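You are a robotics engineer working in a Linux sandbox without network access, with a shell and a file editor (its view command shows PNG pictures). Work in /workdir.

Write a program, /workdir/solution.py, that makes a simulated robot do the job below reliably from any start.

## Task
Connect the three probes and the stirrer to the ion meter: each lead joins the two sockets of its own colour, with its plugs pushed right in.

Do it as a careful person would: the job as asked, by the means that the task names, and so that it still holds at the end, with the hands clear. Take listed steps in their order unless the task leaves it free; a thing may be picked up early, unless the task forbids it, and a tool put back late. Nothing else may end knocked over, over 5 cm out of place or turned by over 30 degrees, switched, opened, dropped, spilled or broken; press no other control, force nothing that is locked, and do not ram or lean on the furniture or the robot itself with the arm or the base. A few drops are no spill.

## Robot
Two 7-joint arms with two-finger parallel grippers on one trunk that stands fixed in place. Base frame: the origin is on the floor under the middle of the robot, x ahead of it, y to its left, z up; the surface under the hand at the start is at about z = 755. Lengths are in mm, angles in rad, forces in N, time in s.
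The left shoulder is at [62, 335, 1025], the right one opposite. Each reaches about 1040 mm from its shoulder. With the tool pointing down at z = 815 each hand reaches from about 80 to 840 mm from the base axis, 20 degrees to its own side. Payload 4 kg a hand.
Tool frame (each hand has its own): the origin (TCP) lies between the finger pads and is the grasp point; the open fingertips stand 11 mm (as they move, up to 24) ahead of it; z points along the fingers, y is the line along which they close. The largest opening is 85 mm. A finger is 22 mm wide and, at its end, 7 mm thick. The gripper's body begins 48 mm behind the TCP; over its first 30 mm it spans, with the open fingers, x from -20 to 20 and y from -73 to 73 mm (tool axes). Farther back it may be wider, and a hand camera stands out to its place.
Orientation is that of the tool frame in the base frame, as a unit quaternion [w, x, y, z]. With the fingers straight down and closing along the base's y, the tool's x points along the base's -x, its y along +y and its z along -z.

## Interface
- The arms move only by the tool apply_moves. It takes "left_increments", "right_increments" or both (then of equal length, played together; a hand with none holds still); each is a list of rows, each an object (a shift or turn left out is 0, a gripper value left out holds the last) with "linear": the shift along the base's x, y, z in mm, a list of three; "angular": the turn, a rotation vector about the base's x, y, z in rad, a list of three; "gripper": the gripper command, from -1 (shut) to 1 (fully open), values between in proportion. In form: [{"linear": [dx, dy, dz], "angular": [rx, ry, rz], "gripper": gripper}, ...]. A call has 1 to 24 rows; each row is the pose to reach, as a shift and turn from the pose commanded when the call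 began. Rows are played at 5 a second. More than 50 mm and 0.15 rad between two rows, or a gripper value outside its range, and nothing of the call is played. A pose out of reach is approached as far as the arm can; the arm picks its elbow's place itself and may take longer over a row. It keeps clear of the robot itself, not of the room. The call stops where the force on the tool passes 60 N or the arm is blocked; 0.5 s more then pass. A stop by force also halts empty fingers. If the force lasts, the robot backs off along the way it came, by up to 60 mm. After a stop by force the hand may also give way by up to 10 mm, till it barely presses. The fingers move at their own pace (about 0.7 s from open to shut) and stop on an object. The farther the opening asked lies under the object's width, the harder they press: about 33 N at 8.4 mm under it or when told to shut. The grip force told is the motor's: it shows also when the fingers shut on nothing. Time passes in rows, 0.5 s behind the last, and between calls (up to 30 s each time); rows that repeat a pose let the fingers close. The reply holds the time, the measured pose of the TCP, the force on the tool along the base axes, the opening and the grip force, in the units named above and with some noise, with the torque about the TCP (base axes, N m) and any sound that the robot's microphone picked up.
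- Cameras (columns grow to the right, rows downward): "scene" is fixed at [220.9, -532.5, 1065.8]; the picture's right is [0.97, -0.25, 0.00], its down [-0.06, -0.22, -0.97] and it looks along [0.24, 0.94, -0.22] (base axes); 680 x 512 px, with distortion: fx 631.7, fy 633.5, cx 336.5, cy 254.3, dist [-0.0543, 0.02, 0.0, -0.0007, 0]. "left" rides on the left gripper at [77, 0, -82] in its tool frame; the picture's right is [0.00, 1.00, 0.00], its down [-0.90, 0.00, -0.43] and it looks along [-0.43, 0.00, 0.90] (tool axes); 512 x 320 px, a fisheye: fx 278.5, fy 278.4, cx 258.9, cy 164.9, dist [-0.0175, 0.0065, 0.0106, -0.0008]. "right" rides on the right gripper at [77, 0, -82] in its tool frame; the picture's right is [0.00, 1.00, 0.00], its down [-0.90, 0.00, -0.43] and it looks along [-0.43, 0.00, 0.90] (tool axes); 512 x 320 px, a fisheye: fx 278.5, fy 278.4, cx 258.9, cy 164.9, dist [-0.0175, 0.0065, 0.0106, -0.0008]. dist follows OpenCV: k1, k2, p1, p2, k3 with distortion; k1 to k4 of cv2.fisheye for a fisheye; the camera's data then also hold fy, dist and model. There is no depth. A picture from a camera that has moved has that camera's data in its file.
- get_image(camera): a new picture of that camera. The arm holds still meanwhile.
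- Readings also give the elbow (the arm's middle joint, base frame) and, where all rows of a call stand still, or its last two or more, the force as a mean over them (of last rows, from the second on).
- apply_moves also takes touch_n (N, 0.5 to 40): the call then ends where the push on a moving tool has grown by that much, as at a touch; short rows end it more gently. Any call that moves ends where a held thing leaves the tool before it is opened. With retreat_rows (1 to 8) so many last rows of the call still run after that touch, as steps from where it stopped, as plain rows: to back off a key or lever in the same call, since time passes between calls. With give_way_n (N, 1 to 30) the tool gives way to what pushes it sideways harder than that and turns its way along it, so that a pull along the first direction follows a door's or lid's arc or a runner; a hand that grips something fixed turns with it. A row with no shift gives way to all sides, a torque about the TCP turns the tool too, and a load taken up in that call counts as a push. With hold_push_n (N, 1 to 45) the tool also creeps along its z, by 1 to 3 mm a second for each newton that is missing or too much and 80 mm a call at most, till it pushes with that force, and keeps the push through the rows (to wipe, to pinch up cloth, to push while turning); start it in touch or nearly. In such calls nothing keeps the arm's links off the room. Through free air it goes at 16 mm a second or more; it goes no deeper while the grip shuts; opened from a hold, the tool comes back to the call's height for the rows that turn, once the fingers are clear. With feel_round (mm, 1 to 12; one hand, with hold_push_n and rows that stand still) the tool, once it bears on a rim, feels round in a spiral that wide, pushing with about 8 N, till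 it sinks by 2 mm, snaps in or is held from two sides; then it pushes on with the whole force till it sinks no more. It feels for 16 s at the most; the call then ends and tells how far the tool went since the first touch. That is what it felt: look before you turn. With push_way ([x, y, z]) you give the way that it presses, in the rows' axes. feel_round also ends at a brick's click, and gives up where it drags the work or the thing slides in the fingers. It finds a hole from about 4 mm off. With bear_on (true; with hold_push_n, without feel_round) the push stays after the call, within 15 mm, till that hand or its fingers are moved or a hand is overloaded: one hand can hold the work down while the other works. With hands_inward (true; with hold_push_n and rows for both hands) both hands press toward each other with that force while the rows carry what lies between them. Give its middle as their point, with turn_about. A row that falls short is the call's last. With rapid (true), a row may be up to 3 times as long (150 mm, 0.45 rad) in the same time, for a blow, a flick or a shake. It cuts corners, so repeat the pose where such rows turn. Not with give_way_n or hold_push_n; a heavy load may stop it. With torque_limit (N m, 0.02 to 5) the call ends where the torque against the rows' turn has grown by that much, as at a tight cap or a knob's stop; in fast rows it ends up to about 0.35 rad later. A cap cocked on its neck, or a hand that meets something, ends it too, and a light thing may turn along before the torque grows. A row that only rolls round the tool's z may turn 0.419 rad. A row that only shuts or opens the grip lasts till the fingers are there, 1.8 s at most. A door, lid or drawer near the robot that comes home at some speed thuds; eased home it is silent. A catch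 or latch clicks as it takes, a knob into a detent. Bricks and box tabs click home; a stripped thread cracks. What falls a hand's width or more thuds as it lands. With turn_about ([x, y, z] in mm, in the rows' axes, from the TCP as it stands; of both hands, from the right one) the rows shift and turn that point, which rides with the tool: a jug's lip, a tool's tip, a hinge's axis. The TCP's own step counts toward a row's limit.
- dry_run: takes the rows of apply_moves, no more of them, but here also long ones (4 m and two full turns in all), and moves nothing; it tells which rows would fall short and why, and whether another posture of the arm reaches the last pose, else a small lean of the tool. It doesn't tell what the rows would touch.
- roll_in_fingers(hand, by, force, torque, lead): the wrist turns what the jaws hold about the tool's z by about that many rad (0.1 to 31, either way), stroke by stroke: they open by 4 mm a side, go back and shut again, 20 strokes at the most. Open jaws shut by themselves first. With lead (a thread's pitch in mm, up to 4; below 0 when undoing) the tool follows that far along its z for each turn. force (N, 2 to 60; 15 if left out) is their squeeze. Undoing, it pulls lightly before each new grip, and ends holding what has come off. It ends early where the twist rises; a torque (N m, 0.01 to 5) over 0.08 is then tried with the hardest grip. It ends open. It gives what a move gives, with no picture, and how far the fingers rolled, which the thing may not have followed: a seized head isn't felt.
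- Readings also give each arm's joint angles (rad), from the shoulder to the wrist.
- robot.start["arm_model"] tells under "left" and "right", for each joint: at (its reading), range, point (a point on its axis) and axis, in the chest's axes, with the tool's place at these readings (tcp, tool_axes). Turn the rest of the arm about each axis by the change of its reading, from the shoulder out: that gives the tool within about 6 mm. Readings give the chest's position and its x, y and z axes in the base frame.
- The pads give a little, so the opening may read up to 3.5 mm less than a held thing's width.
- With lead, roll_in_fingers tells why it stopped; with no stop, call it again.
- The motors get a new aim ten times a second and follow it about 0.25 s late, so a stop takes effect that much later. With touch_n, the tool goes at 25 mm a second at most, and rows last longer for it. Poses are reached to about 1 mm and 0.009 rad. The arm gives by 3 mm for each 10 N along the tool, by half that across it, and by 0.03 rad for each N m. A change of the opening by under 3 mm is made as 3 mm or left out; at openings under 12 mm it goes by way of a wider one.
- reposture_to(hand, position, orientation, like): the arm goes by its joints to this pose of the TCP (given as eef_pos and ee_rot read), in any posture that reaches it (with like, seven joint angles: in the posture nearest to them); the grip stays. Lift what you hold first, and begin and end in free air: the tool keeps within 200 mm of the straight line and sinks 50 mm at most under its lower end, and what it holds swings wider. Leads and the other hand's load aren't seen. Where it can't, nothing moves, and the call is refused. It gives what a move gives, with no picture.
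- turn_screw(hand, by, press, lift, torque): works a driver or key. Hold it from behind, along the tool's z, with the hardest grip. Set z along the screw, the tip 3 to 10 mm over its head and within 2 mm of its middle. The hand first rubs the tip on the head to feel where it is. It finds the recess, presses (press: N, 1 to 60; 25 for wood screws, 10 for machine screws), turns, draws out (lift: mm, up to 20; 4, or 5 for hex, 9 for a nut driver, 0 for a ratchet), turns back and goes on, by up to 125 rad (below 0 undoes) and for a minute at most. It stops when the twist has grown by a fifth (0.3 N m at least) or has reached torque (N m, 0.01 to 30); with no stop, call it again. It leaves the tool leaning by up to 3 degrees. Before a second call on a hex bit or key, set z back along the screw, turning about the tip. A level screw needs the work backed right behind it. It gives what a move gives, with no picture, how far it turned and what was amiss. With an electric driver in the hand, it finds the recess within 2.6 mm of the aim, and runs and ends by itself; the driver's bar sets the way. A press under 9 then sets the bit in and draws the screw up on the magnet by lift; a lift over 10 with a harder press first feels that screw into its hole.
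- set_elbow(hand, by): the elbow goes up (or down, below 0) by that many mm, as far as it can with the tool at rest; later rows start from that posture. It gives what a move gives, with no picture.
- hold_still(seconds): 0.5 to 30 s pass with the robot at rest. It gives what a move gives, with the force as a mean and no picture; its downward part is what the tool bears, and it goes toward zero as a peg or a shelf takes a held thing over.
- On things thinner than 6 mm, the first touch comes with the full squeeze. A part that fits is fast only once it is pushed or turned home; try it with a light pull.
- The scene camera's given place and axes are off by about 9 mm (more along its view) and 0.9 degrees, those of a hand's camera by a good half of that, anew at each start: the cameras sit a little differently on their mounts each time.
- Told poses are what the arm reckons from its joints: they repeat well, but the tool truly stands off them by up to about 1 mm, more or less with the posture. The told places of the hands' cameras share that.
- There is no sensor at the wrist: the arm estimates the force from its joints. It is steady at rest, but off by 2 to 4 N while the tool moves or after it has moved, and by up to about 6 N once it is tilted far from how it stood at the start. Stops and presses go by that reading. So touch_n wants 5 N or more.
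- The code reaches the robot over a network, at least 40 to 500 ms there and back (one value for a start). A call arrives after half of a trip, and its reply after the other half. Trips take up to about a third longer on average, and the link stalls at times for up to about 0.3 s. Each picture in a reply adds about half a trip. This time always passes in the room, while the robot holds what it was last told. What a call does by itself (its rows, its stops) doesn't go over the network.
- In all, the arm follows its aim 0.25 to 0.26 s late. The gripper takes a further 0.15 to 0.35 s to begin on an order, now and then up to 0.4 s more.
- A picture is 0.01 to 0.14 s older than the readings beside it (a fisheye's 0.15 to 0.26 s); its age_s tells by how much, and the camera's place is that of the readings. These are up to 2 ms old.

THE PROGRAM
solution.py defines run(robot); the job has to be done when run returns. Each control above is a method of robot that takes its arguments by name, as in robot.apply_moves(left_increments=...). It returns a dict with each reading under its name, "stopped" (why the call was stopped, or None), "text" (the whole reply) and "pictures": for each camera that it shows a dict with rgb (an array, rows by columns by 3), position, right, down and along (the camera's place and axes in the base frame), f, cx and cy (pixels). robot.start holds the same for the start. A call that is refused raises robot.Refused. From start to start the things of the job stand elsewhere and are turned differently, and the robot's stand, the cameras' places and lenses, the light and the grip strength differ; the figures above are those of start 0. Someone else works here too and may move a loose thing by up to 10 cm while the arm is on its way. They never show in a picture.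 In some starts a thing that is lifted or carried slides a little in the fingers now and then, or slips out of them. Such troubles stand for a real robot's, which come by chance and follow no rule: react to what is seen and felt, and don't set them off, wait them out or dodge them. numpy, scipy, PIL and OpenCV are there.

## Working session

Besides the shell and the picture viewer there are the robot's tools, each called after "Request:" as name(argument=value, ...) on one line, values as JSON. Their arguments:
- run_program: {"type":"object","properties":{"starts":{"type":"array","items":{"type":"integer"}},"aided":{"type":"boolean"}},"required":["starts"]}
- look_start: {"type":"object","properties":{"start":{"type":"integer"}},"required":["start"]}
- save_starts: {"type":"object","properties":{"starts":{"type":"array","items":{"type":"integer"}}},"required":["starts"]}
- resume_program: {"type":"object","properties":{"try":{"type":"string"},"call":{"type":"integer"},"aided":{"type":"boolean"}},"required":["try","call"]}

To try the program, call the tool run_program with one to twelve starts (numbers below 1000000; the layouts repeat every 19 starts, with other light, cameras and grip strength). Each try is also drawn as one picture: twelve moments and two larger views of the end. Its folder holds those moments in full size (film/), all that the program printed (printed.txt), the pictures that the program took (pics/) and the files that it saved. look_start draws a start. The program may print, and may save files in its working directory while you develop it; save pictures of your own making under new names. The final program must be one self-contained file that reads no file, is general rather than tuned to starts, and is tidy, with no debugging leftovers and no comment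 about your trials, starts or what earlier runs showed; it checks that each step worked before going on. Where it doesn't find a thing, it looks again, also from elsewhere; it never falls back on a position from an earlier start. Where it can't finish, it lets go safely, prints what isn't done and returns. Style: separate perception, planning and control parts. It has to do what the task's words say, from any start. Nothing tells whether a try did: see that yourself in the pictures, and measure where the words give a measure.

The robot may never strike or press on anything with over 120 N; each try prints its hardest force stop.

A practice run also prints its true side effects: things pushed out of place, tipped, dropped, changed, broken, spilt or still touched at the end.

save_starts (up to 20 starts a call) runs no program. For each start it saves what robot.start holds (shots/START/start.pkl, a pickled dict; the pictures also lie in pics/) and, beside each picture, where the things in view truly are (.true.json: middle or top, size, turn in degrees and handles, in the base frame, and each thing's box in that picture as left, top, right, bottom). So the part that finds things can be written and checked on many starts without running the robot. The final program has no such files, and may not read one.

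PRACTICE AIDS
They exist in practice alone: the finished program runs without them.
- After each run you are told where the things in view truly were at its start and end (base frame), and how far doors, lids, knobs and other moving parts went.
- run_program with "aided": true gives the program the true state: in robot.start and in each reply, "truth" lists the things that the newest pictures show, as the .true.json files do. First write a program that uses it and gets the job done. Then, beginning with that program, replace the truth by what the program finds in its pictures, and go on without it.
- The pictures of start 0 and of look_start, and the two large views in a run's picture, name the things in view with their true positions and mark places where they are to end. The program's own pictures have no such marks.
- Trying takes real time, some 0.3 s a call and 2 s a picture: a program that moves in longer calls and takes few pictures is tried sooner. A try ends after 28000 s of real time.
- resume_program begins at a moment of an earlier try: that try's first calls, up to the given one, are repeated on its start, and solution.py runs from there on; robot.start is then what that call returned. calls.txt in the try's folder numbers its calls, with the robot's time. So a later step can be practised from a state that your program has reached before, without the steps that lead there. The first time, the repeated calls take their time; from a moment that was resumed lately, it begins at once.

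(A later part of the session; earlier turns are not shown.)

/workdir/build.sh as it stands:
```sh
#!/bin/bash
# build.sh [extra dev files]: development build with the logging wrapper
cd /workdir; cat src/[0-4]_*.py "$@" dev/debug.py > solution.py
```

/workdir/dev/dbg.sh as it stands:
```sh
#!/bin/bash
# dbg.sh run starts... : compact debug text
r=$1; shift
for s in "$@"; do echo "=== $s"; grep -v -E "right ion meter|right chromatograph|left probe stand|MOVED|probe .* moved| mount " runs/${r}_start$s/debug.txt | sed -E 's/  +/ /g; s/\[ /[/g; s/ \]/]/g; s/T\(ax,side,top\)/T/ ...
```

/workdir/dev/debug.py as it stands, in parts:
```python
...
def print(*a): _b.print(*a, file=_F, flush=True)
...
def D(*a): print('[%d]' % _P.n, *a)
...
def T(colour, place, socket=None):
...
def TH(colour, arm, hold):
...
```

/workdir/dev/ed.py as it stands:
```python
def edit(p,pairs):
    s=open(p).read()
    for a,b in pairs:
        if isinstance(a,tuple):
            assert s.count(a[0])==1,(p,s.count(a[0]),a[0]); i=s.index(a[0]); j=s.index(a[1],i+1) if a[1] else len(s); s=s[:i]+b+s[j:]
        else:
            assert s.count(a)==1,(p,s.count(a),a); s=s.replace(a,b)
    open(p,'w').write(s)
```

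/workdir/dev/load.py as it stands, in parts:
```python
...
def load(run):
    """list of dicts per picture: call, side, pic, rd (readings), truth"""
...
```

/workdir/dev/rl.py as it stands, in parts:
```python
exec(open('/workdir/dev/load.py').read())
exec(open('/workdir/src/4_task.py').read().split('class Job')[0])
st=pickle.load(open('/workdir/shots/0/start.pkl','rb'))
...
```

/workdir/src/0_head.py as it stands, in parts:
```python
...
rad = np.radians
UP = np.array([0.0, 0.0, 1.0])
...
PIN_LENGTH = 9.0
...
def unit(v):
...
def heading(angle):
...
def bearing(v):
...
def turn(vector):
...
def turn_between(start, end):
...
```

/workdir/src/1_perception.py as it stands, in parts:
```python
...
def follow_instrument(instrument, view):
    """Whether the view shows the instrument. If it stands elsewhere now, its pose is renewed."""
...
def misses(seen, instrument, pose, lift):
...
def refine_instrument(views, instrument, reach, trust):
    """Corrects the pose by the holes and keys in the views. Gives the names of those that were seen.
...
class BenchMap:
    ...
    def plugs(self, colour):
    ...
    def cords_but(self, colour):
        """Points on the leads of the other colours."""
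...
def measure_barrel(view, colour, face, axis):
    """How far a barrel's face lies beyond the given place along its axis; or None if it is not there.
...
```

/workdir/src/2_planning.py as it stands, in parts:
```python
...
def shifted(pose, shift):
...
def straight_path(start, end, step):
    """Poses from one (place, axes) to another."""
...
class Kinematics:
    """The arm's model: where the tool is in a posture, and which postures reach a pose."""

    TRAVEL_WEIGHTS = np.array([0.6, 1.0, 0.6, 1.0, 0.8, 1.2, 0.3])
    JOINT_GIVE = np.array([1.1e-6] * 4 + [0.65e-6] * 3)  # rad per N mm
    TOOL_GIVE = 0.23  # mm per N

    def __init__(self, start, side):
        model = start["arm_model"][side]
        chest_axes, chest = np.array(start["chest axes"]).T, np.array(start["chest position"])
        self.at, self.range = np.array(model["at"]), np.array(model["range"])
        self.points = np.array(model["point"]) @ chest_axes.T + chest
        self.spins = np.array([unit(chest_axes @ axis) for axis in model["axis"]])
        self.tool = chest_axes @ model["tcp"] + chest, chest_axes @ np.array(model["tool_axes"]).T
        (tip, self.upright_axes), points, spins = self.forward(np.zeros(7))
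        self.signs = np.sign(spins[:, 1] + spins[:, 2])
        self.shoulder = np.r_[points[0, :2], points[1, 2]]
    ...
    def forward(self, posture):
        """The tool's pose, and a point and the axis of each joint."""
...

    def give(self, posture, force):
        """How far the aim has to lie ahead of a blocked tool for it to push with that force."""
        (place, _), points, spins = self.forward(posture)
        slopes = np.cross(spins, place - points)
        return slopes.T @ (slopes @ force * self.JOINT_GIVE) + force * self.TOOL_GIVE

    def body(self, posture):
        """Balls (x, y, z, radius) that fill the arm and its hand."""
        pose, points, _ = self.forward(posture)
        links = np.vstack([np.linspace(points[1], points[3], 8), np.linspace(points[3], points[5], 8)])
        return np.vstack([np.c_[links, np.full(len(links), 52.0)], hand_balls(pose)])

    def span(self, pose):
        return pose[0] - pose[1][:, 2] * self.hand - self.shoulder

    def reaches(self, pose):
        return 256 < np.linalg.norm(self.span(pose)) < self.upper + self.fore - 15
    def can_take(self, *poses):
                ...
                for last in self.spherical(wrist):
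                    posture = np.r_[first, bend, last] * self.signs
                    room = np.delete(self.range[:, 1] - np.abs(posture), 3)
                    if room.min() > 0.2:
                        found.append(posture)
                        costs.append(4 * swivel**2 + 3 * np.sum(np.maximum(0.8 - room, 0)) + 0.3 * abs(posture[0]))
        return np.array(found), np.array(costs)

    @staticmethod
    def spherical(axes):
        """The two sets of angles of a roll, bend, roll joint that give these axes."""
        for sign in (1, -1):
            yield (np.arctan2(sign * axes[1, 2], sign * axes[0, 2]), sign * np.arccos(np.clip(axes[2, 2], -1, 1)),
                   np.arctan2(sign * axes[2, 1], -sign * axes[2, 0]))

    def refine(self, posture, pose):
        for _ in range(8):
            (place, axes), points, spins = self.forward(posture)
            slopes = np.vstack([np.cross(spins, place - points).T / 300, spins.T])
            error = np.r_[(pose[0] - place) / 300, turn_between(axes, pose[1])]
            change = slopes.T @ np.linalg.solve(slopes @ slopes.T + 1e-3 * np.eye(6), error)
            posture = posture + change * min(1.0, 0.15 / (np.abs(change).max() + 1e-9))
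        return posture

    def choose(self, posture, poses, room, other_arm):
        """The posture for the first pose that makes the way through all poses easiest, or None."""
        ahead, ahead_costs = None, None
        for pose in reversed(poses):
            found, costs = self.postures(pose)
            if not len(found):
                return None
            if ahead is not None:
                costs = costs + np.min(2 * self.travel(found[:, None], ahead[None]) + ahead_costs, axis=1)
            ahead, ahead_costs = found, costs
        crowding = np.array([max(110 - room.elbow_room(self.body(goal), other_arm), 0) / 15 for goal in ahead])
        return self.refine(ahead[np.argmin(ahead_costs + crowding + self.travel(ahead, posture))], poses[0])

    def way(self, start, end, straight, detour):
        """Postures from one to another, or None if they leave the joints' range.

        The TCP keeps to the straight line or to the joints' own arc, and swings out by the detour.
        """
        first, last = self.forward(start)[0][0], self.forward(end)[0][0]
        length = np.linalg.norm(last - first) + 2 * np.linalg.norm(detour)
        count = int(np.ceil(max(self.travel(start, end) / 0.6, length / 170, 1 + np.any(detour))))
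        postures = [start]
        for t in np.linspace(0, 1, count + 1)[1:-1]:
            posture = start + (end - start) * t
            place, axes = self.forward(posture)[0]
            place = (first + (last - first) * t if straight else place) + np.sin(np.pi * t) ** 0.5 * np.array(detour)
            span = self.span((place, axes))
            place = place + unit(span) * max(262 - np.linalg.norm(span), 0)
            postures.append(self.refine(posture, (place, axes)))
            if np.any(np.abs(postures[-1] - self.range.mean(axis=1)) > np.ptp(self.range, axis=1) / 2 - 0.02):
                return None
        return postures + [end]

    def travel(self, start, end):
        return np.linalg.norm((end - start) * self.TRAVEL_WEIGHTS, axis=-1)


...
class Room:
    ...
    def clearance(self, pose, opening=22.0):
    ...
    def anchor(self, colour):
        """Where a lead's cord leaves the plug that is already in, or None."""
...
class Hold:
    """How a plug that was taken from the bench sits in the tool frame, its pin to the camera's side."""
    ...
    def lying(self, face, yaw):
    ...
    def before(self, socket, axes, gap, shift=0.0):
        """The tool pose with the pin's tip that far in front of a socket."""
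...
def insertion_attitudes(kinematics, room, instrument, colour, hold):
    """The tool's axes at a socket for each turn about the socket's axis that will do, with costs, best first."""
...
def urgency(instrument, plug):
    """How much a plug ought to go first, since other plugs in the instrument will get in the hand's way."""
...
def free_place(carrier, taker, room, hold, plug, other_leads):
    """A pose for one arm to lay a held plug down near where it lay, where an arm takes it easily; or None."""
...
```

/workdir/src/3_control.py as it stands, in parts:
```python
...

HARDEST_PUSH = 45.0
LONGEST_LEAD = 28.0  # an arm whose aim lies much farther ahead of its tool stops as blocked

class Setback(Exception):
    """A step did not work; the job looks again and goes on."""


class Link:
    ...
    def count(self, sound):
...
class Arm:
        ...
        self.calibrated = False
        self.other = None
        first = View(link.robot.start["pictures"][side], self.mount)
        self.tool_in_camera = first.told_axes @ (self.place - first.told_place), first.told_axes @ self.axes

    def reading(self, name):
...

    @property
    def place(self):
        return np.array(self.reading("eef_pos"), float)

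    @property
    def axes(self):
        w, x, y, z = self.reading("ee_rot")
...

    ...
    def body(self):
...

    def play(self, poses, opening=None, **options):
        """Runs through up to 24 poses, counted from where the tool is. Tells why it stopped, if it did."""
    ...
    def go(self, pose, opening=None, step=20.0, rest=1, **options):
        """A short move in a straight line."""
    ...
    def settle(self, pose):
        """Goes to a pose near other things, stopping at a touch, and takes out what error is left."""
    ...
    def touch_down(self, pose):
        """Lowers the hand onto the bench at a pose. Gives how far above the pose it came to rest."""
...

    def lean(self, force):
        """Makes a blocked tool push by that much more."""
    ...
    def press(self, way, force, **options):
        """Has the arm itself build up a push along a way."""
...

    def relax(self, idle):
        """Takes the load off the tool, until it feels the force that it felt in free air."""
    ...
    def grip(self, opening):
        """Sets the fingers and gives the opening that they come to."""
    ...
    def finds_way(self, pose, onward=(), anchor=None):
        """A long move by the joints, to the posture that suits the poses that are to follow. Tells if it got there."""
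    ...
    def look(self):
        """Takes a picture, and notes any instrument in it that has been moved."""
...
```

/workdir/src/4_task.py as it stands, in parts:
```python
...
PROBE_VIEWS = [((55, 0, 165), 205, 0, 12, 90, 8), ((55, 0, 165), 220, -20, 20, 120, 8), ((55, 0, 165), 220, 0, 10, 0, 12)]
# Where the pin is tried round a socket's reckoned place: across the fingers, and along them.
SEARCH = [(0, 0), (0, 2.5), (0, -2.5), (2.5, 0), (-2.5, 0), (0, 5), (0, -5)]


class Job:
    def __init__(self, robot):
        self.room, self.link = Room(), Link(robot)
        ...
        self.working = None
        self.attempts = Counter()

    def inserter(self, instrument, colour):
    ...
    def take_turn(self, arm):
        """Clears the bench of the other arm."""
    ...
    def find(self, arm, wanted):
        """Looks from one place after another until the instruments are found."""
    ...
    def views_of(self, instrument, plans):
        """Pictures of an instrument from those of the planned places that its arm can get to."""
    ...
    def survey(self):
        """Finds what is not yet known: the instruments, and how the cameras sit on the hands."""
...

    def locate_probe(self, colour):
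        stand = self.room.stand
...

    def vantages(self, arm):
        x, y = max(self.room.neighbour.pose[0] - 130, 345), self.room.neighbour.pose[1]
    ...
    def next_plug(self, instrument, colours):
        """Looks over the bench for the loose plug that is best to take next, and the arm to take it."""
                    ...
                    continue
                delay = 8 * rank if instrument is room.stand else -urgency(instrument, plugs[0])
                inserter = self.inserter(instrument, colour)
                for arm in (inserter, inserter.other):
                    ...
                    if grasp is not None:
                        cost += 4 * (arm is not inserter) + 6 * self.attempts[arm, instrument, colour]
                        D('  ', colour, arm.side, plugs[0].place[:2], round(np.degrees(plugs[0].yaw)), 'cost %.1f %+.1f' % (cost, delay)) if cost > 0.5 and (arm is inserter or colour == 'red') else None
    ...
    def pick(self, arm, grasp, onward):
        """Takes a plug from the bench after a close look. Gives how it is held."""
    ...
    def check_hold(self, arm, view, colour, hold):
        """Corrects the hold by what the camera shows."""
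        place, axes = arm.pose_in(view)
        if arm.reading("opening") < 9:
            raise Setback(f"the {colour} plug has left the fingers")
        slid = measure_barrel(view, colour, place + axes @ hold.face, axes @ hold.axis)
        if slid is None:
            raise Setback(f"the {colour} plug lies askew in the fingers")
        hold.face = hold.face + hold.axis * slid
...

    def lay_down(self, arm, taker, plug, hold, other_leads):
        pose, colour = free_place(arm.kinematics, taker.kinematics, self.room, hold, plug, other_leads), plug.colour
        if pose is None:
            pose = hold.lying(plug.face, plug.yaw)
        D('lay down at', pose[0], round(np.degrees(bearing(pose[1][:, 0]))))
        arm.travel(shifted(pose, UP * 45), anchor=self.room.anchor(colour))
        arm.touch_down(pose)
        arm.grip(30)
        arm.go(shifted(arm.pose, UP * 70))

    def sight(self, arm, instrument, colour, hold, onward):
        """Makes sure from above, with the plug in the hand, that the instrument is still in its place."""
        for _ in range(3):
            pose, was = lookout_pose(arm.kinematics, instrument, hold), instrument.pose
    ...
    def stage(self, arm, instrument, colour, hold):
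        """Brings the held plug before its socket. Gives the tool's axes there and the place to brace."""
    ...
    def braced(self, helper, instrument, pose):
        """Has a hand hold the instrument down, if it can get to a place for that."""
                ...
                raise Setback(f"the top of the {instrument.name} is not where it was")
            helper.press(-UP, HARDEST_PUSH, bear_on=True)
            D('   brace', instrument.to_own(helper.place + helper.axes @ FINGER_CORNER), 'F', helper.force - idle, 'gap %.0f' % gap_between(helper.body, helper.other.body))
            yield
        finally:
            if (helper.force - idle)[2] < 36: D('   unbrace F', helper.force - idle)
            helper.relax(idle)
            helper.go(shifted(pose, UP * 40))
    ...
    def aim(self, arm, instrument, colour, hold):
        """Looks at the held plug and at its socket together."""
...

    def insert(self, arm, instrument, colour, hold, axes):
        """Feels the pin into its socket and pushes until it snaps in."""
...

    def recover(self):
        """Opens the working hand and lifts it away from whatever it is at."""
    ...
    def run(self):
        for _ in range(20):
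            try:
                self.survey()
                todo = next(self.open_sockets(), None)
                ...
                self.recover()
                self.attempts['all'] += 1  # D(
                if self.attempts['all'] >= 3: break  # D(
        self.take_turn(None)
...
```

```bash
cd /workdir && W=250 dev/dbg.sh 018 3 10 14 | grep -E "===|push|feel|not|brace|DONE" | cut -c1-250; python3 - <<'E'
import pickle,numpy as np
from scipy.spatial.transform import Rotation as R
np.set_printoptions(precision=1,suppress=True,linewidth=200)
log=pickle.load(open('runs/018_start0/log.pkl','rb'))
for i in list(range(455,471))+list(range(555,565)):
    n,kw,r=log[i]
    if 'right_eef_pos' not in r: continue
    w,x,y,z=r['right_ee_rot']; A=R.from_quat([x,y,z,w]).as_matrix(); p=np.array(r['right_eef_pos'])
    t=min([t for t in r['truth'] if t['name']=='red lead plug'],key=lambda t:np.linalg.norm(t['centre']-p))
    ax=A@[np.cos(.436),0,np.sin(.436)]
    rows=kw.get('right_increments')
    print(i,round(r['time'],1),np.array(rows[-1]['linear']),p,'pitch %.1f yaw %.1f'%(np.degrees(np.arcsin(ax[2])),np.degrees(np.arctan2(ax[1],ax[0]))),np.array(r['right_contact_force']),np.array(r['right_wrist_torque'])*10,r['right_opening'],t['centre'],t['yaw'],t.get('tilt'),r['stopped'] or '')
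print(log[560][2]['truth'][:3])
E
```

```text
=== 3
[105] brace [160. -67.2 79.3] F [-3.1 -1.8 4.6] gap 128
[109] feel 0 0 tip [2.3 -0.8 0.1] F [-5.8 0.8 -2.5] T [1.8 0.1 -0.6] tilt 89
[114] push 3.0@10 4.1@12 7.5@15 11.3@13 16.7@13 tip [16.7 3.6 3.3] F [-13.4 2.4 -2.4] T [1.8 0.4 -0.3] tilt 87
[116] unbrace F [-0.5 -1.7 4.7]
the red plug does not go into the ion meter
[160] brace [160.1 69.6 79.1] F [0.3 -0.7 0.2] gap 86
[164] feel 0 0 tip [2.6 -0.3 0.3] F [-5. -1. -0.1] T [1.6 -0.3 0.3] tilt 88
[170] push 3.9@10 4.2@12 7.5@14 11.7@13 14.4@11 16.8@13 tip [16.7 -2. 0.5] F [-12.6 -3.4 -4.6] T [0.7 -0.2 -0.5] tilt 87
[172] unbrace F [-1.3 -0.7 3.6]
the blue plug does not go into the ion meter
[236] brace [159.6 23.2 79.2] F [-1.1 1.2 3.6] gap 100
[243] feel 0 0 tip [3.3 -0.6 0.6] F [-6.9 -0.1 2.2] T [0.8 0.5 2.2] tilt 82
[249] push 3.4@12 3.5@14 6.6@14 10.3@15 13.7@15 18.9@11 tip [18.9 2.6 0.4] F [-11.1 -1.2 -4.] T [0.1 0.1 2.8] tilt 82
[251] unbrace F [-0.3 2. 3.9]
the green plug does not go into the ion meter
[270] DONE set() set() []
=== 10
[105] brace [160.7 69.4 78.9] F [-0.5 0. 0.4] gap 103
[109] feel 0 0 tip [4.4 -0.1 1.2] F [-4.9 0.2 1.3] T [0.9 0.1 0.] tilt 87
[116] push 4.9@8 5.2@11 5.5@15 8.5@13 12.6@12 13.9@13 17.8@11 tip [17.8 0.2 1.3] F [-11.3 -2.3 -5.4] T [0.6 -0.4 -0.6] tilt 86
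[118] unbrace F [-1.2 -1.1 3.1]
the blue plug does not go into the ion meter
[167] brace [160.7 22.7 78.9] F [-1. 0.4 2.7] gap 128
[171] feel 0 0 tip [3.9 0.1 0.9] F [-6.2 -0.1 0.9] T [1.4 0.3 0.4] tilt 87
[178] push 5.1@8 5.5@12 5.5@15 5.7@18 11.7@15 12.0@17 16.3@16 tip [16.3 2.6 3.3] F [-15.7 -1.1 -4.2] T [0.2 -0.4 0.1] tilt 85
[180] unbrace F [-0.6 0.1 3.8]
the green plug does not go into the ion meter
[223] brace [161.1 -22.3 78.9] F [-0.9 0.1 1.6] gap 105
[227] feel 0 0 tip [4.6 0.8 1.3] F [-3.3 -1.5 -1.4] T [0.2 -0.9 -0.4] tilt 87
[234] push 5.8@6 6.4@9 6.6@12 7.8@14 10.3@14 12.4@14 snap 14.9@14 tip [14.9 3.9 0.5] F [-14.1 -2.4 -4.] T [0.1 -1. -0.1] tilt 86
[238] unbrace F [-0.4 1.5 3.]
[275] brace [161.6 -69.2 78.8] F [0.1 0.4 2.3] gap 90
[279] feel 0 0 tip [3.4 0.3 0.9] F [-6. 1. -0.6] T [0.5 -0.5 0.1] tilt 88
[286] push 4.0@9 4.9@10 5.7@13 7.6@14 12.0@14 15.0@13 17.0@14 tip [17. 7.2 1.6] F [-13.9 0.4 -3.3] T [0.2 -0.1 -0.] tilt 85
[288] unbrace F [-0.6 1.2 3.8]
the red plug does not go into the ion meter
[305] DONE {'yellow'} set() ['heard: snap']
=== 14
[98] brace [159.9 -69.4 79.2] F [0.1 -0.5 0.8] gap 110
[102] feel 0 0 tip [2.5 0.4 -0.2] F [-7.8 0.5 0.6] T [0.8 -0.5 -0.] tilt 91
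[108] push 3.2@11 3.8@12 6.3@14 9.7@13 12.3@14 15.9@14 tip [15.9 5.3 1.8] F [-13.6 -1.2 -2.1] T [0.3 -0.1 -1.2] tilt 86
[110] unbrace F [-0.6 -0.6 2.9]
the red plug does not go into the ion meter
[155] brace [160.8 -22.9 78.9] F [0.5 -0.5 -0.3] gap 107
[162] feel 0 0 tip [3.3 0.6 0.4] F [-7.2 1.5 -0.7] T [0.9 -0.7 -1.5] tilt 93
[168] push 4.0@9 5.0@12 5.5@14 6.9@15 10.6@14 snap 14.5@13 tip [14.5 3.4 1.3] F [-13.5 0.6 -3.] T [0. -0.6 -1.9] tilt 90
[172] unbrace F [1. -0.5 2.2]
[207] brace [161.3 23. 79.] F [-1.2 1.6 2.5] gap 101
[211] feel 0 0 tip [3.5 0.7 1.] F [-4.6 0.8 3.] T [0.6 -0.5 0.9] tilt 85
[218] push 4.2@7 4.4@10 4.7@14 7.6@13 11.4@11 11.4@14 15.3@13 tip [15.3 2.5 1.8] F [-13.1 -3.5 -2.5] T [-0.1 -0.3 0.7] tilt 82
[220] unbrace F [-0.6 0.8 2.8]
the green plug does not go into the ion meter
[298] brace [160.3 23.1 79.] F [-0.4 0.2 2.6] gap 95
[302] feel 0 0 tip [3.4 0.4 0.1] F [-5.9 -1.6 -0.8] T [0.1 -0.3 -0.2] tilt 89
[307] push 4.2@8 5.1@11 5.9@13 9.9@11 snap 10.1@14 tip [10.1 0.3 0.1] F [-13.6 -4.4 -3.5] T [0.5 -0.9 -0.6] tilt 89
[311] unbrace F [0. 0.3 2.9]
[383] brace [161. -69.4 79.6] F [0.1 -0.6 3.6] gap 127
[390] feel 0 0 tip [2.7 0.2 0.7] F [-6.9 -0.9 0.9] T [0.3 -0.4 0.3] tilt 89
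[396] push 3.6@10 4.6@12 5.3@15 9.1@14 13.7@10 17.7@7 tip [17.7 5.5 4.7] F [-7.3 2.8 -4.2] T [-0.3 -0.2 -0.6] tilt 85
[400] unbrace F [0.1 -0.2 4.2]
the red plug does not go into the ion meter
[421] DONE {'green', 'yellow'} set() ['heard: snap', 'heard: snap']
456 829.4 [51.3  6.6 -0.3] [556.9 332.8 806.9] pitch 0.2 yaw 7.5 [ 2.8 -0.5  1.7] [0.6 5.6 1.7] 12.8 [567.0, 343.0, 789.0] -75.0 88 
457 831.4 [11.7 -1.3  2.2] [563.3 333.3 808.9] pitch -0.5 yaw 7.9 [-5.5  0.5  2.6] [-0.7  4.2  1.1] 12.0 [573.0, 344.0, 791.0] -72.0 85 
458 832.7 [ 3.9 -1.   1.4] [564.  333.1 808.9] pitch -0.7 yaw 8.0 [-8.6 -0.1  1.8] [0.  4.  1.9] 12.0 [573.0, 344.0, 791.0] -72.0 85 
459 834.2 [ 4.  -1.2  1.2] [564.5 333.  809. ] pitch -1.0 yaw 8.3 [-12.6  -1.4   2.6] [0.7 4.9 2.7] 12.0 [574.0, 344.0, 791.0] -71.0 85 
460 835.6 [ 4.  -1.2  1.2] [564.9 332.8 809. ] pitch -1.3 yaw 8.5 [-15.3  -0.2   2. ] [0.3 5.8 3.3] 12.0 [574.0, 344.0, 791.0] -70.0 85 
461 837.0 [ 3.8 -0.8  1.4] [565.2 332.8 809.2] pitch -1.6 yaw 8.7 [-17.5  -0.8   2.2] [-1.9  7.2  3.6] 12.0 [574.0, 344.0, 791.0] -69.0 84 
462 838.3 [ 3.9 -0.9  1.4] [565.6 332.9 809.4] pitch -2.0 yaw 8.9 [-21.4  -1.2   1.4] [-1.7  6.8  3.6] 12.0 [574.0, 344.0, 791.0] -68.0 84 
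463 842.4 [0. 0. 0.] [566.6 332.4 809.6] pitch -2.8 yaw 9.6 [ 0.5 -1.6  1.9] [0.1 3.5 1.9] 12.0 [575.0, 344.0, 791.0] -66.0 83 stopped in row 14 (right hand): the arm was blocked; the commanded pose is now the measured one
464 843.7 [ 4.  -1.2  1.2] [566.7 332.4 809.7] pitch -3.1 yaw 9.8 [-3.3 -2.4  1.6] [-0.1  3.9  1.5] 12.0 [575.0, 344.0, 791.0] -66.0 83 
465 845.1 [ 4.  -1.2  1.2] [566.9 332.3 809.8] pitch -3.2 yaw 10.1 [-6.4 -0.8  1.5] [-0.6  4.7  1.9] 12.0 [575.0, 343.0, 791.0] -65.0 83 
466 846.5 [ 4.  -1.2  1.2] [567.  332.2 810. ] pitch -3.7 yaw 10.2 [-10.9  -2.1   1.9] [-0.3  4.6  1.5] 12.0 [575.0, 343.0, 792.0] -64.0 83 
467 847.9 [ 4.  -1.2  1.2] [567.2 332.2 810.4] pitch -4.0 yaw 10.5 [-14.7  -2.3   2.2] [-0.6  5.2  1.7] 12.0 [575.0, 343.0, 792.0] -63.0 82 
468 849.3 [ 4.  -1.2  1.2] [567.4 332.2 810.5] pitch -4.3 yaw 10.8 [-18.8  -2.9   2.6] [-0.4  6.   2.4] 12.0 [575.0, 343.0, 792.0] -63.0 82 
469 852.9 [0. 0. 0.] [568.3 332.  811. ] pitch -5.5 yaw 11.7 [-30.7  -4.7   2.9] [-1.3  9.3  3.6] 12.0 [575.0, 343.0, 792.0] -60.0 81 
470 857.0 [0. 0. 0.] [596.4 317.9 818.1] pitch -6.3 yaw 12.2 [-0.1 -1.5  3.4] [-0.6  3.4 -0.8] 12.0 [593.0, 330.0, 795.0] -48.0 75 stopped in row 14 (right hand): the arm was blocked (hand on something outside); the commanded pose is now the measured one
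555 1020.9 [-0.6  0.1  0.8] [578.8 317.6 807.7] pitch -0.2 yaw 15.4 [ 1.5 -0.7  1.2] [0.2 4.7 1.3] 12.8 [587.0, 330.0, 790.0] -55.0 88 
556 1022.1 [ 0.3 -0.5 -0.5] [578.9 317.1 807.3] pitch 0.4 yaw 15.5 [1.9 0.4 2.1] [-1.8  4.9  1.3] 12.8 [587.0, 329.0, 790.0] -58.0 88 
557 1024.1 [11.   0.4  2. ] [585.2 318.8 808.1] pitch -0.5 yaw 15.5 [-3.8 -0.8  1.8] [-1.   3.5  2.1] 12.8 [593.0, 331.0, 790.0] -52.0 87 
558 1025.5 [ 3.6 -0.7  1.4] [586.  318.8 808.2] pitch -0.6 yaw 15.8 [-6.6 -1.1  1.5] [-1.8  3.8  2. ] 12.8 [594.0, 331.0, 790.0] -50.0 87 
559 1026.8 [ 3.6 -0.7  1.4] [586.4 318.8 808.4] pitch -1.0 yaw 16.0 [-9.6 -2.4  1.6] [-1.1  4.1  2.7] 12.8 [594.0, 331.0, 790.0] -48.0 86 
560 1028.2 [ 3.6 -0.7  1.4] [587.1 318.9 808.7] pitch -1.3 yaw 16.2 [-12.8  -2.6   1.1] [-1.5  4.7  2.7] 12.8 [594.0, 331.0, 791.0] -46.0 86 
561 1029.6 [ 3.6 -0.7  1.4] [587.6 318.9 808.8] pitch -1.7 yaw 16.5 [-16.8  -2.4   0.8] [-1.9  5.2  3.4] 12.8 [595.0, 331.0, 791.0] -44.0 86 
562 1031.0 [ 3.3 -0.5  1.2] [587.6 318.7 808.9] pitch -1.9 yaw 16.7 [-20.5  -3.6   0.6] [-1.2  5.1  3.7] 12.8 [595.0, 331.0, 791.0] -42.0 85 
563 1032.3 [ 3.3 -0.5  1.2] [587.8 318.7 809. ] pitch -2.2 yaw 16.9 [-23.7  -4.3   0.5] [-1.3  5.5  3.9] 12.8 [595.0, 331.0, 791.0] -41.0 85 
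564 1036.4 [0. 0. 0.] [605.5 313.7 814.6] pitch -3.6 yaw 17.6 [ 0.  -2.6  3.5] [0.  5.1 0.4] 12.0 [602.0, 324.0, 795.0] -42.0 76 stopped in row 14 (right hand): the arm was blocked (hand on something outside); the commanded pose is now the measured one
[{'name': 'yellow lead', 'centre': [458.0, 263.0, 763.0], 'corners': [[386.0, 364.0, 757.0], [595.0, 134.0, 787.0], [609.0, 131.0, 788.0], [414.0, 456.0, 761.0]], 'top_z': 788.0}, {'name': 'yellow lead plug', 'centre': [630.0, 128.0, 789.0], 'size': [12.0, 12.0, 46.0], 'yaw': 76.0, 'tilt': 91, 'foot_top_z': [781.0, 796.0]}, {'name': 'yellow lead plug', 'centre': [421.0, 476.0, 761.0], 'size': [12.0, 12.0, 46.0], 'yaw': -20.0, 'tilt': 90, 'foot_top_z': [755.0, 767.0]}]
```

```bash
cd /workdir && cat > dev/t19.py <<'E'
import pickle,numpy as np,glob,re
exec(open('src/0_head.py').read()); exec(open('src/1_perception.py').read()); exec(open('src/2_planning.py').read())
np.set_printoptions(precision=2,suppress=True,linewidth=200)
for run,side,a,b in [('018_start0','right',557,563),('018_start0','right',457,462),('018_start17','right',330,334),('018_start17','right',118,121),('018_start17','left',455,458),('018_start17','left',635,640),('018_start1','right',104,109),('018_start10','right',171,175)]:
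    log=pickle.load(open(f'runs/{run}/log.pkl','rb')); K=Kinematics(log[0][2],side)
    def st(i):
        r=log[i][2]; w,x,y,z=r[side+'_ee_rot']; return np.array(r[side+'_eef_pos']),Rotation.from_quat([x,y,z,w]).as_matrix(),np.array(r[side+'_contact_force']),np.array(r[side+'_joint angles'])
    p0,A0,F0,q=st(a); p1,A1,F1,_=st(b)
    cmd=sum(np.array(log[i][1][side+'_increments'][-1]['linear']) for i in range(a+1,b+1))
    F=F0-F1; h=Hold(); tip=p0+A0@(h.face+9*h.axis)
    (pl,_),pts,sp=K.forward(q)
    dq=np.cross(sp,tip-pts)@F*K.JOINT_GIVE
    print(run,side,'F',F,'lead',cmd-(p1-p0),'pred',np.cross(sp,pl-pts).T@dq+F*K.TOOL_GIVE,'\n     turn',np.degrees(turn_between(A1,A0)),'pred',np.degrees(sp.T@dq))
E
python3 dev/t19.py
```

```text
018_start0 right F [19.9  3.5  1.3] lead [18.42 -3.88  7.08] pred [20.33 -5.03  8.69] 
     turn [ 0.5  -1.65 -1.33] pred [ 0.4  -1.03 -0.97]
018_start0 right F [15.9  1.7  1.2] lead [17.29 -4.75  6.09] pred [16.92 -4.76  6.56] 
     turn [ 0.45 -1.41 -1.  ] pred [ 0.28 -0.76 -0.82]
018_start17 right F [12.3 -2.1  0.6] lead [13.5  -4.71  2.92] pred [13.97 -6.07  2.56] 
     turn [-0.07 -0.98 -0.99] pred [-0.04 -0.47 -0.83]
018_start17 right F [ 8.8 -1.3  1.7] lead [ 7.76 -3.51  1.52] pred [ 7.98 -2.89  2.91] 
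     turn [-0.06 -0.69 -0.47] pred [ 0.07 -0.38 -0.44]
018_start17 left F [-0.8  0.  -8.1] lead [-1.6  -0.31 -4.78] pred [-1.43 -0.08 -4.78] 
     turn [-0.01  0.69  0.03] pred [-0.12  0.4   0.06]
018_start17 left F [ -1.5  -1.1 -18.3] lead [-2.33  0.32 -9.46] pred [-3.36 -0.65 -9.89] 
     turn [0.6  1.38 0.12] pred [-0.22  0.86  0.06]
018_start1 right F [13.8  3.2  1.2] lead [9.16 0.63 4.01] pred [10.17  0.4   4.91] 
     turn [ 0.43 -1.12 -0.29] pred [ 0.35 -0.6  -0.43]
018_start10 right F [11.4 -3.2  2.8] lead [11.43 -6.26  3.86] pred [11.82 -7.02  5.65] 
     turn [ 0.03 -0.76 -1.09] pred [ 0.   -0.67 -0.75]
```

```bash
cd /workdir && cat > /tmp/e.py <<'E'
exec(open('/workdir/dev/ed.py').read())
edit('src/2_planning.py',[
(('    def give(self, posture, force):','    def body(self, posture):'),
'''    def give(self, posture, force):
        """How far the aim has to lie ahead of a blocked tool for it to push with that force."""
        (place, _), points, spins = self.forward(posture)
        slopes = np.cross(spins, place - points)
        return slopes.T @ (slopes @ force * self.JOINT_GIVE) + force * self.TOOL_GIVE

    def twist(self, posture, force, point):
        """How far the aim has to be turned for the tool to stay as it is while it pushes at a point."""
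        _, points, spins = self.forward(posture)
        return 1.4 * spins.T @ (np.cross(spins, point - points) @ force * self.JOINT_GIVE)

    def strongest(self, posture, way):
        """The hardest push along a way: an arm whose aim lies too far ahead of its tool stops as blocked."""
        return min(self.HARDEST_PUSH, self.LONGEST_LEAD / np.linalg.norm(self.give(posture, way)))

'''),
('''    TOOL_GIVE = 0.23  # mm per N
''','''    TOOL_GIVE = 0.23  # mm per N
    HARDEST_PUSH = 42.0
    LONGEST_LEAD = 32.0
'''),
('''    @property
    def fit(self):''','''    @property
    def tip(self):
        return self.face + self.axis * PIN_LENGTH

    @property
    def fit(self):'''),
])
edit('src/3_control.py',[
(('HARDEST_PUSH = 45.0','class Setback'),''),
(('    def lean(self, force):','    def relax(self, idle):'),
'''    def lean(self, force, axes=None, point=np.zeros(3)):
        """Makes a blocked point of the tool push by that much more, and turns the tool about it to these axes."""
        place, now = self.pose
        axes = now if axes is None else axes
        shift = self.kinematics.give(self.posture, force)
        twist = self.kinematics.twist(self.posture, force, place + now @ point)
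        end = place + (now - axes) @ point + shift, turn(twist) @ axes
        self.play(straight_path(self.pose, end, np.clip(np.linalg.norm(shift) / 1.9, 1, 8)) + [end])

    def push(self, way, force, idle, axes, point):
        """Brings the push along a way to that force, and yields to what has built up across it."""
        load = self.force - idle
        across = load - way * (load @ way)
        self.lean(way * (force + load @ way) + unit(across) * 0.7 * max(np.linalg.norm(across) - 2, 0), axes, point)

    def bear_down(self, way, idle):
        """Leans on what the tool touches, as hard as the arm can. Tells whether the push holds."""
        for share in (1.0, 0.8):
            force = share * self.kinematics.strongest(self.posture, way)
            self.lean(way * (force + (self.force - idle) @ way))
            if (idle - self.force) @ way > 0.6 * force:
                return True
        return False

'''),
])
edit('src/4_task.py',[
('''SEARCH = [(0, 0), (0, 2.5), (0, -2.5), (2.5, 0), (-2.5, 0), (0, 5), (0, -5)]
''','''SEARCH = [(0, 0), (0, 2.5), (0, -2.5), (2.5, 0), (-2.5, 0), (0, 5), (0, -5)]

# How the plug is pushed until it goes home: lift and swing of its pin in degrees, and the most force.
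PUSHES = [(1, 0, 24), (5, 0, 24), (-3, 0, 24), (2, 4, 24), (2, -4, 24), (2, 0, 32), (11, 0, 24), (19, 0, 24)]
'''),
('''        self.attempts = Counter()
''','''        self.tries, self.misses = Counter(), Counter()
'''),
(('    def locate_probe(self, colour):','    def vantages(self, arm):'),
'''    def locate_probes(self):
        """Corrects the stand's pose by the probes' holes, as far as no cord hides them."""
        stand, shown = self.room.stand, False
        for view in self.views_of(stand, PROBE_VIEWS):
            if refine_instrument([view], stand, 14, 8.0) - {"red"}:
                return
            shown = shown or follow_instrument(stand, view)
        D('   no probe hole seen', shown)
        if not shown:
            self.find(self.left, [stand])

'''),
('''                delay = 8 * rank if instrument is room.stand else -urgency(instrument, plugs[0])
''','''                delay = 20 * rank if instrument is room.stand else -urgency(instrument, plugs[0])
                delay += 8 * self.tries[instrument, colour]
'''),
('6 * self.attempts[arm, instrument, colour]','6 * self.misses[arm, instrument, colour]'),
(('    def lay_down(self, arm, taker','    def sight(self, arm'),
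'''    def lay_down(self, arm, taker, plug, hold, other_leads):
        """Puts a held plug where it is easy to take again, or else back where it lay."""
        better = free_place(arm.kinematics, taker.kinematics, self.room, hold, plug, other_leads)
        for pose in (better, hold.lying(plug.face, plug.yaw)):
            if pose is not None and arm.finds_way(shifted(pose, UP * 45), anchor=self.room.anchor(plug.colour)):
                D('lay down at', pose[0], round(np.degrees(bearing(pose[1][:, 0]))))
                arm.touch_down(pose)
                arm.grip(30)
                arm.go(shifted(arm.pose, UP * 70))
                return
        raise Setback(f"there is no way to lay the {plug.colour} plug down")

'''),
('''            helper.press(-UP, HARDEST_PUSH, bear_on=True)
''','''            if not helper.bear_down(unit(-UP - 0.3 * heading(instrument.pose[2])), idle):
                raise Setback(f"the {helper.side} hand cannot hold the {instrument.name}")
'''),
("            if (helper.force - idle)[2] < 36: D('   unbrace F', helper.force - idle)\n","            if (helper.force - idle)[2] < 18: D('   unbrace F', helper.force - idle)\n"),
(('    def insert(self, arm, instrument','    def recover(self):'),
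'''    @staticmethod
    def depth(arm, socket, hold):
        """How far the pin's tip is inside a socket."""
        return (arm.place + arm.axes @ hold.tip - socket.place) @ socket.inward

    def feel(self, arm, socket, hold, axes):
        """Tries the pin round the socket's place until it sinks in. Gives the force felt in free air, or None."""
        lead = arm.kinematics.give(arm.posture, socket.inward * 6)
        B = np.array([socket.inward, axes[:, 1], axes @ hold.top])  # D(
        for aside, over in SEARCH:
            shift = axes[:, 1] * aside + axes @ hold.top * over
            arm.settle(hold.before(socket, axes, 3, shift))
            idle = arm.force
            arm.go(hold.before(socket, axes, -2.5, shift + lead), step=2.5)
            D('   feel', aside, over, 'tip', B @ (arm.place + arm.axes @ hold.tip - socket.place), 'F', B @ (arm.force - idle), TH(self.colour, arm, hold))
            if self.depth(arm, socket, hold) > (0.2 if socket.upright else 1.4):
                return idle
            arm.go(shifted(arm.pose, -socket.inward * 6 - lead))
        return None

    def drive_home(self, arm, socket, hold, axes, idle):
        """Pushes harder and harder until the plug snaps in. One that jams is eased, turned a little and pushed again."""
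        snaps = self.link.count("snap")
        strongest = arm.kinematics.strongest(arm.posture, socket.inward)
        B = np.array([socket.inward, axes[:, 1], axes @ hold.top])  # D(
        for lift, swing, most in PUSHES:
            turned = axes @ turn(np.cross(hold.axis, hold.top) * rad(lift) + hold.top * rad(swing))
            pose = hold.before(socket, turned, -5)
            if self.room.clearance(pose) < 0 or not arm.kinematics.can_take(pose):
                continue
            trace = []  # D(
            most = min(most, strongest)
            for force in (*np.arange(7, most - 1, 4.0), most, most):
                arm.push(socket.inward, force, idle, turned, hold.tip)
                trace.append('%.1f@%.0f' % (self.depth(arm, socket, hold), (idle - arm.force) @ socket.inward))  # D(
                if self.link.count("snap") > snaps:
                    arm.push(socket.inward, min(force + 3, most), idle, turned, hold.tip)
                    D('   push', lift, swing, *trace, 'SNAP tip', B @ (arm.place + arm.axes @ hold.tip - socket.place), 'F', B @ (arm.force - idle), TH(self.colour, arm, hold))
                    return True
                if not -1 < self.depth(arm, socket, hold) < 15:
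                    D('   push', lift, swing, *trace, 'LOST tip', B @ (arm.place + arm.axes @ hold.tip - socket.place), 'F', B @ (arm.force - idle), TH(self.colour, arm, hold))
                    return False
            D('   push', lift, swing, *trace, 'JAM tip', B @ (arm.place + arm.axes @ hold.tip - socket.place), 'F', B @ (arm.force - idle), TH(self.colour, arm, hold))
            arm.push(socket.inward, 7, idle, turned, hold.tip)
        return False

    def insert(self, arm, instrument, colour, hold, axes):
        """Puts the held plug in its socket and lets go of it, or else draws back with it."""
        socket = instrument.socket(colour)
        self.colour = colour  # D(
        idle = self.feel(arm, socket, hold, axes)
        snapped = idle is not None and self.drive_home(arm, socket, hold, axes, idle)
        if idle is not None:
            arm.relax(idle)
        if not snapped:
            arm.go(hold.before(socket, arm.axes, 25), step=5)
            raise Setback(f"the {colour} plug does not go into the {instrument.name}")
        pushed_back = max(self.depth(arm, socket, hold) - PIN_LENGTH - 1, 0)
        instrument.pose = instrument.pose + np.r_[socket.inward[:2] * pushed_back, 0]
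        instrument.plugged.add(colour)
        arm.grip(28)
        arm.go(shifted(arm.pose, -axes[:, 2] * 60))

    def plug_in(self, arm, instrument, colour, hold, onward):
        """Carries a held plug to its socket and puts it in, trying again for as long as it sits well in the hand."""
        for _ in range(3):
            try:
                if not instrument.sockets[colour].upright:
                    self.sight(arm, instrument, colour, hold, onward)
                axes, brace = self.stage(arm, instrument, colour, hold)
                with self.braced(arm.other, instrument, brace):
                    self.aim(arm, instrument, colour, hold)
                    self.insert(arm, instrument, colour, hold, axes)
                return
            except Setback as setback:
                if colour in instrument.plugged or not (arm.holds_plug and hold.fit):
                    raise
                print(setback)
        raise Setback(f"the {colour} plug is to be taken anew")

    def connect(self, instrument, colours):
        """Takes one of the loose plugs of these colours and puts it in its socket, or where that is easier."""
        self.take_turn(self.arm_for[instrument])
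        if instrument.sockets[colours[0]].upright:
            self.locate_probes()
        arm, grasp, bench = self.next_plug(instrument, colours)
        colour, inserter = grasp.plug.colour, self.inserter(instrument, grasp.plug.colour)
        self.take_turn(arm)
        self.tries[instrument, colour] += 1
        self.misses[arm, instrument, colour] += 1
        attitudes = insertion_attitudes(arm.kinematics, self.room, instrument, colour, Hold()) if arm is inserter else []
        onward = [Hold().before(instrument.socket(colour), axes, 0) for _, axes in attitudes[:1]]
        hold = self.pick(arm, grasp, onward)
        try:
            arm.go(shifted(arm.pose, UP * 55), step=15)
            self.check_hold(arm, arm.look(), colour, hold)
            if arm is inserter:
                self.misses[arm, instrument, colour] -= 1 if hold.fit else 0.7
            if arm is inserter and hold.fit:
                self.plug_in(arm, instrument, colour, hold, onward)
            else:
                self.tries[instrument, colour] -= 0.8
        finally:
            if arm.holds_plug:
                self.lay_down(arm, inserter, grasp.plug, hold, bench.cords_but(colour))

'''),
('''        if arm.reading("opening") < 9:
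            raise Setback(f"the {colour} plug has left the fingers")
        slid = measure_barrel(view, colour, place + axes @ hold.face, axes @ hold.axis)
        if slid is None:
''','''        if not arm.holds_plug:
            raise Setback(f"the {colour} plug has left the fingers")
        slid = measure_barrel(view, colour, place + axes @ hold.face, axes @ hold.axis)
        if slid is None:
            hold.square = False
'''),
("        for _ in range(20):\n            try:\n                self.survey()","        for _ in range(24):\n            try:\n                self.survey()"),
("self.attempts['all'] += 1  # D(","self.tries['all'] += 1  # D("),
("if self.attempts['all'] >= 3: break  # D(","if self.tries['all'] >= 3: break  # D("),
])
edit('src/3_control.py',[
('''    def play(self, poses, opening=None, **options):''','''    @property
    def holds_plug(self):
        return 9 < self.reading("opening") < 20

    def play(self, poses, opening=None, **options):'''),
])
E
python3 /tmp/e.py && ./build.sh && python3 -c "import solution" && rm -f debug.txt; python3 - <<'E'
import numpy as np
t=np.radians(25); axis=np.array([np.cos(t),0,np.sin(t)]); top=np.array([np.sin(t),0,-np.cos(t)])
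from scipy.spatial.transform import Rotation as R
print(R.from_rotvec(np.cross(axis,top)*0.1).apply(axis)@top)
E
```

```text
0.09983341664682817
```

```bash
cd /workdir && cat > /tmp/e.py <<'E'
exec(open('/workdir/dev/ed.py').read())
edit('src/4_task.py',[
('''            arm.push(socket.inward, 7, idle, turned, hold.tip)
        return False
''','''            arm.push(socket.inward, 7, idle, turned, hold.tip)
        hold.square = False
        return False
''')])
E
python3 /tmp/e.py && ./build.sh
```

```text
(no output)
```

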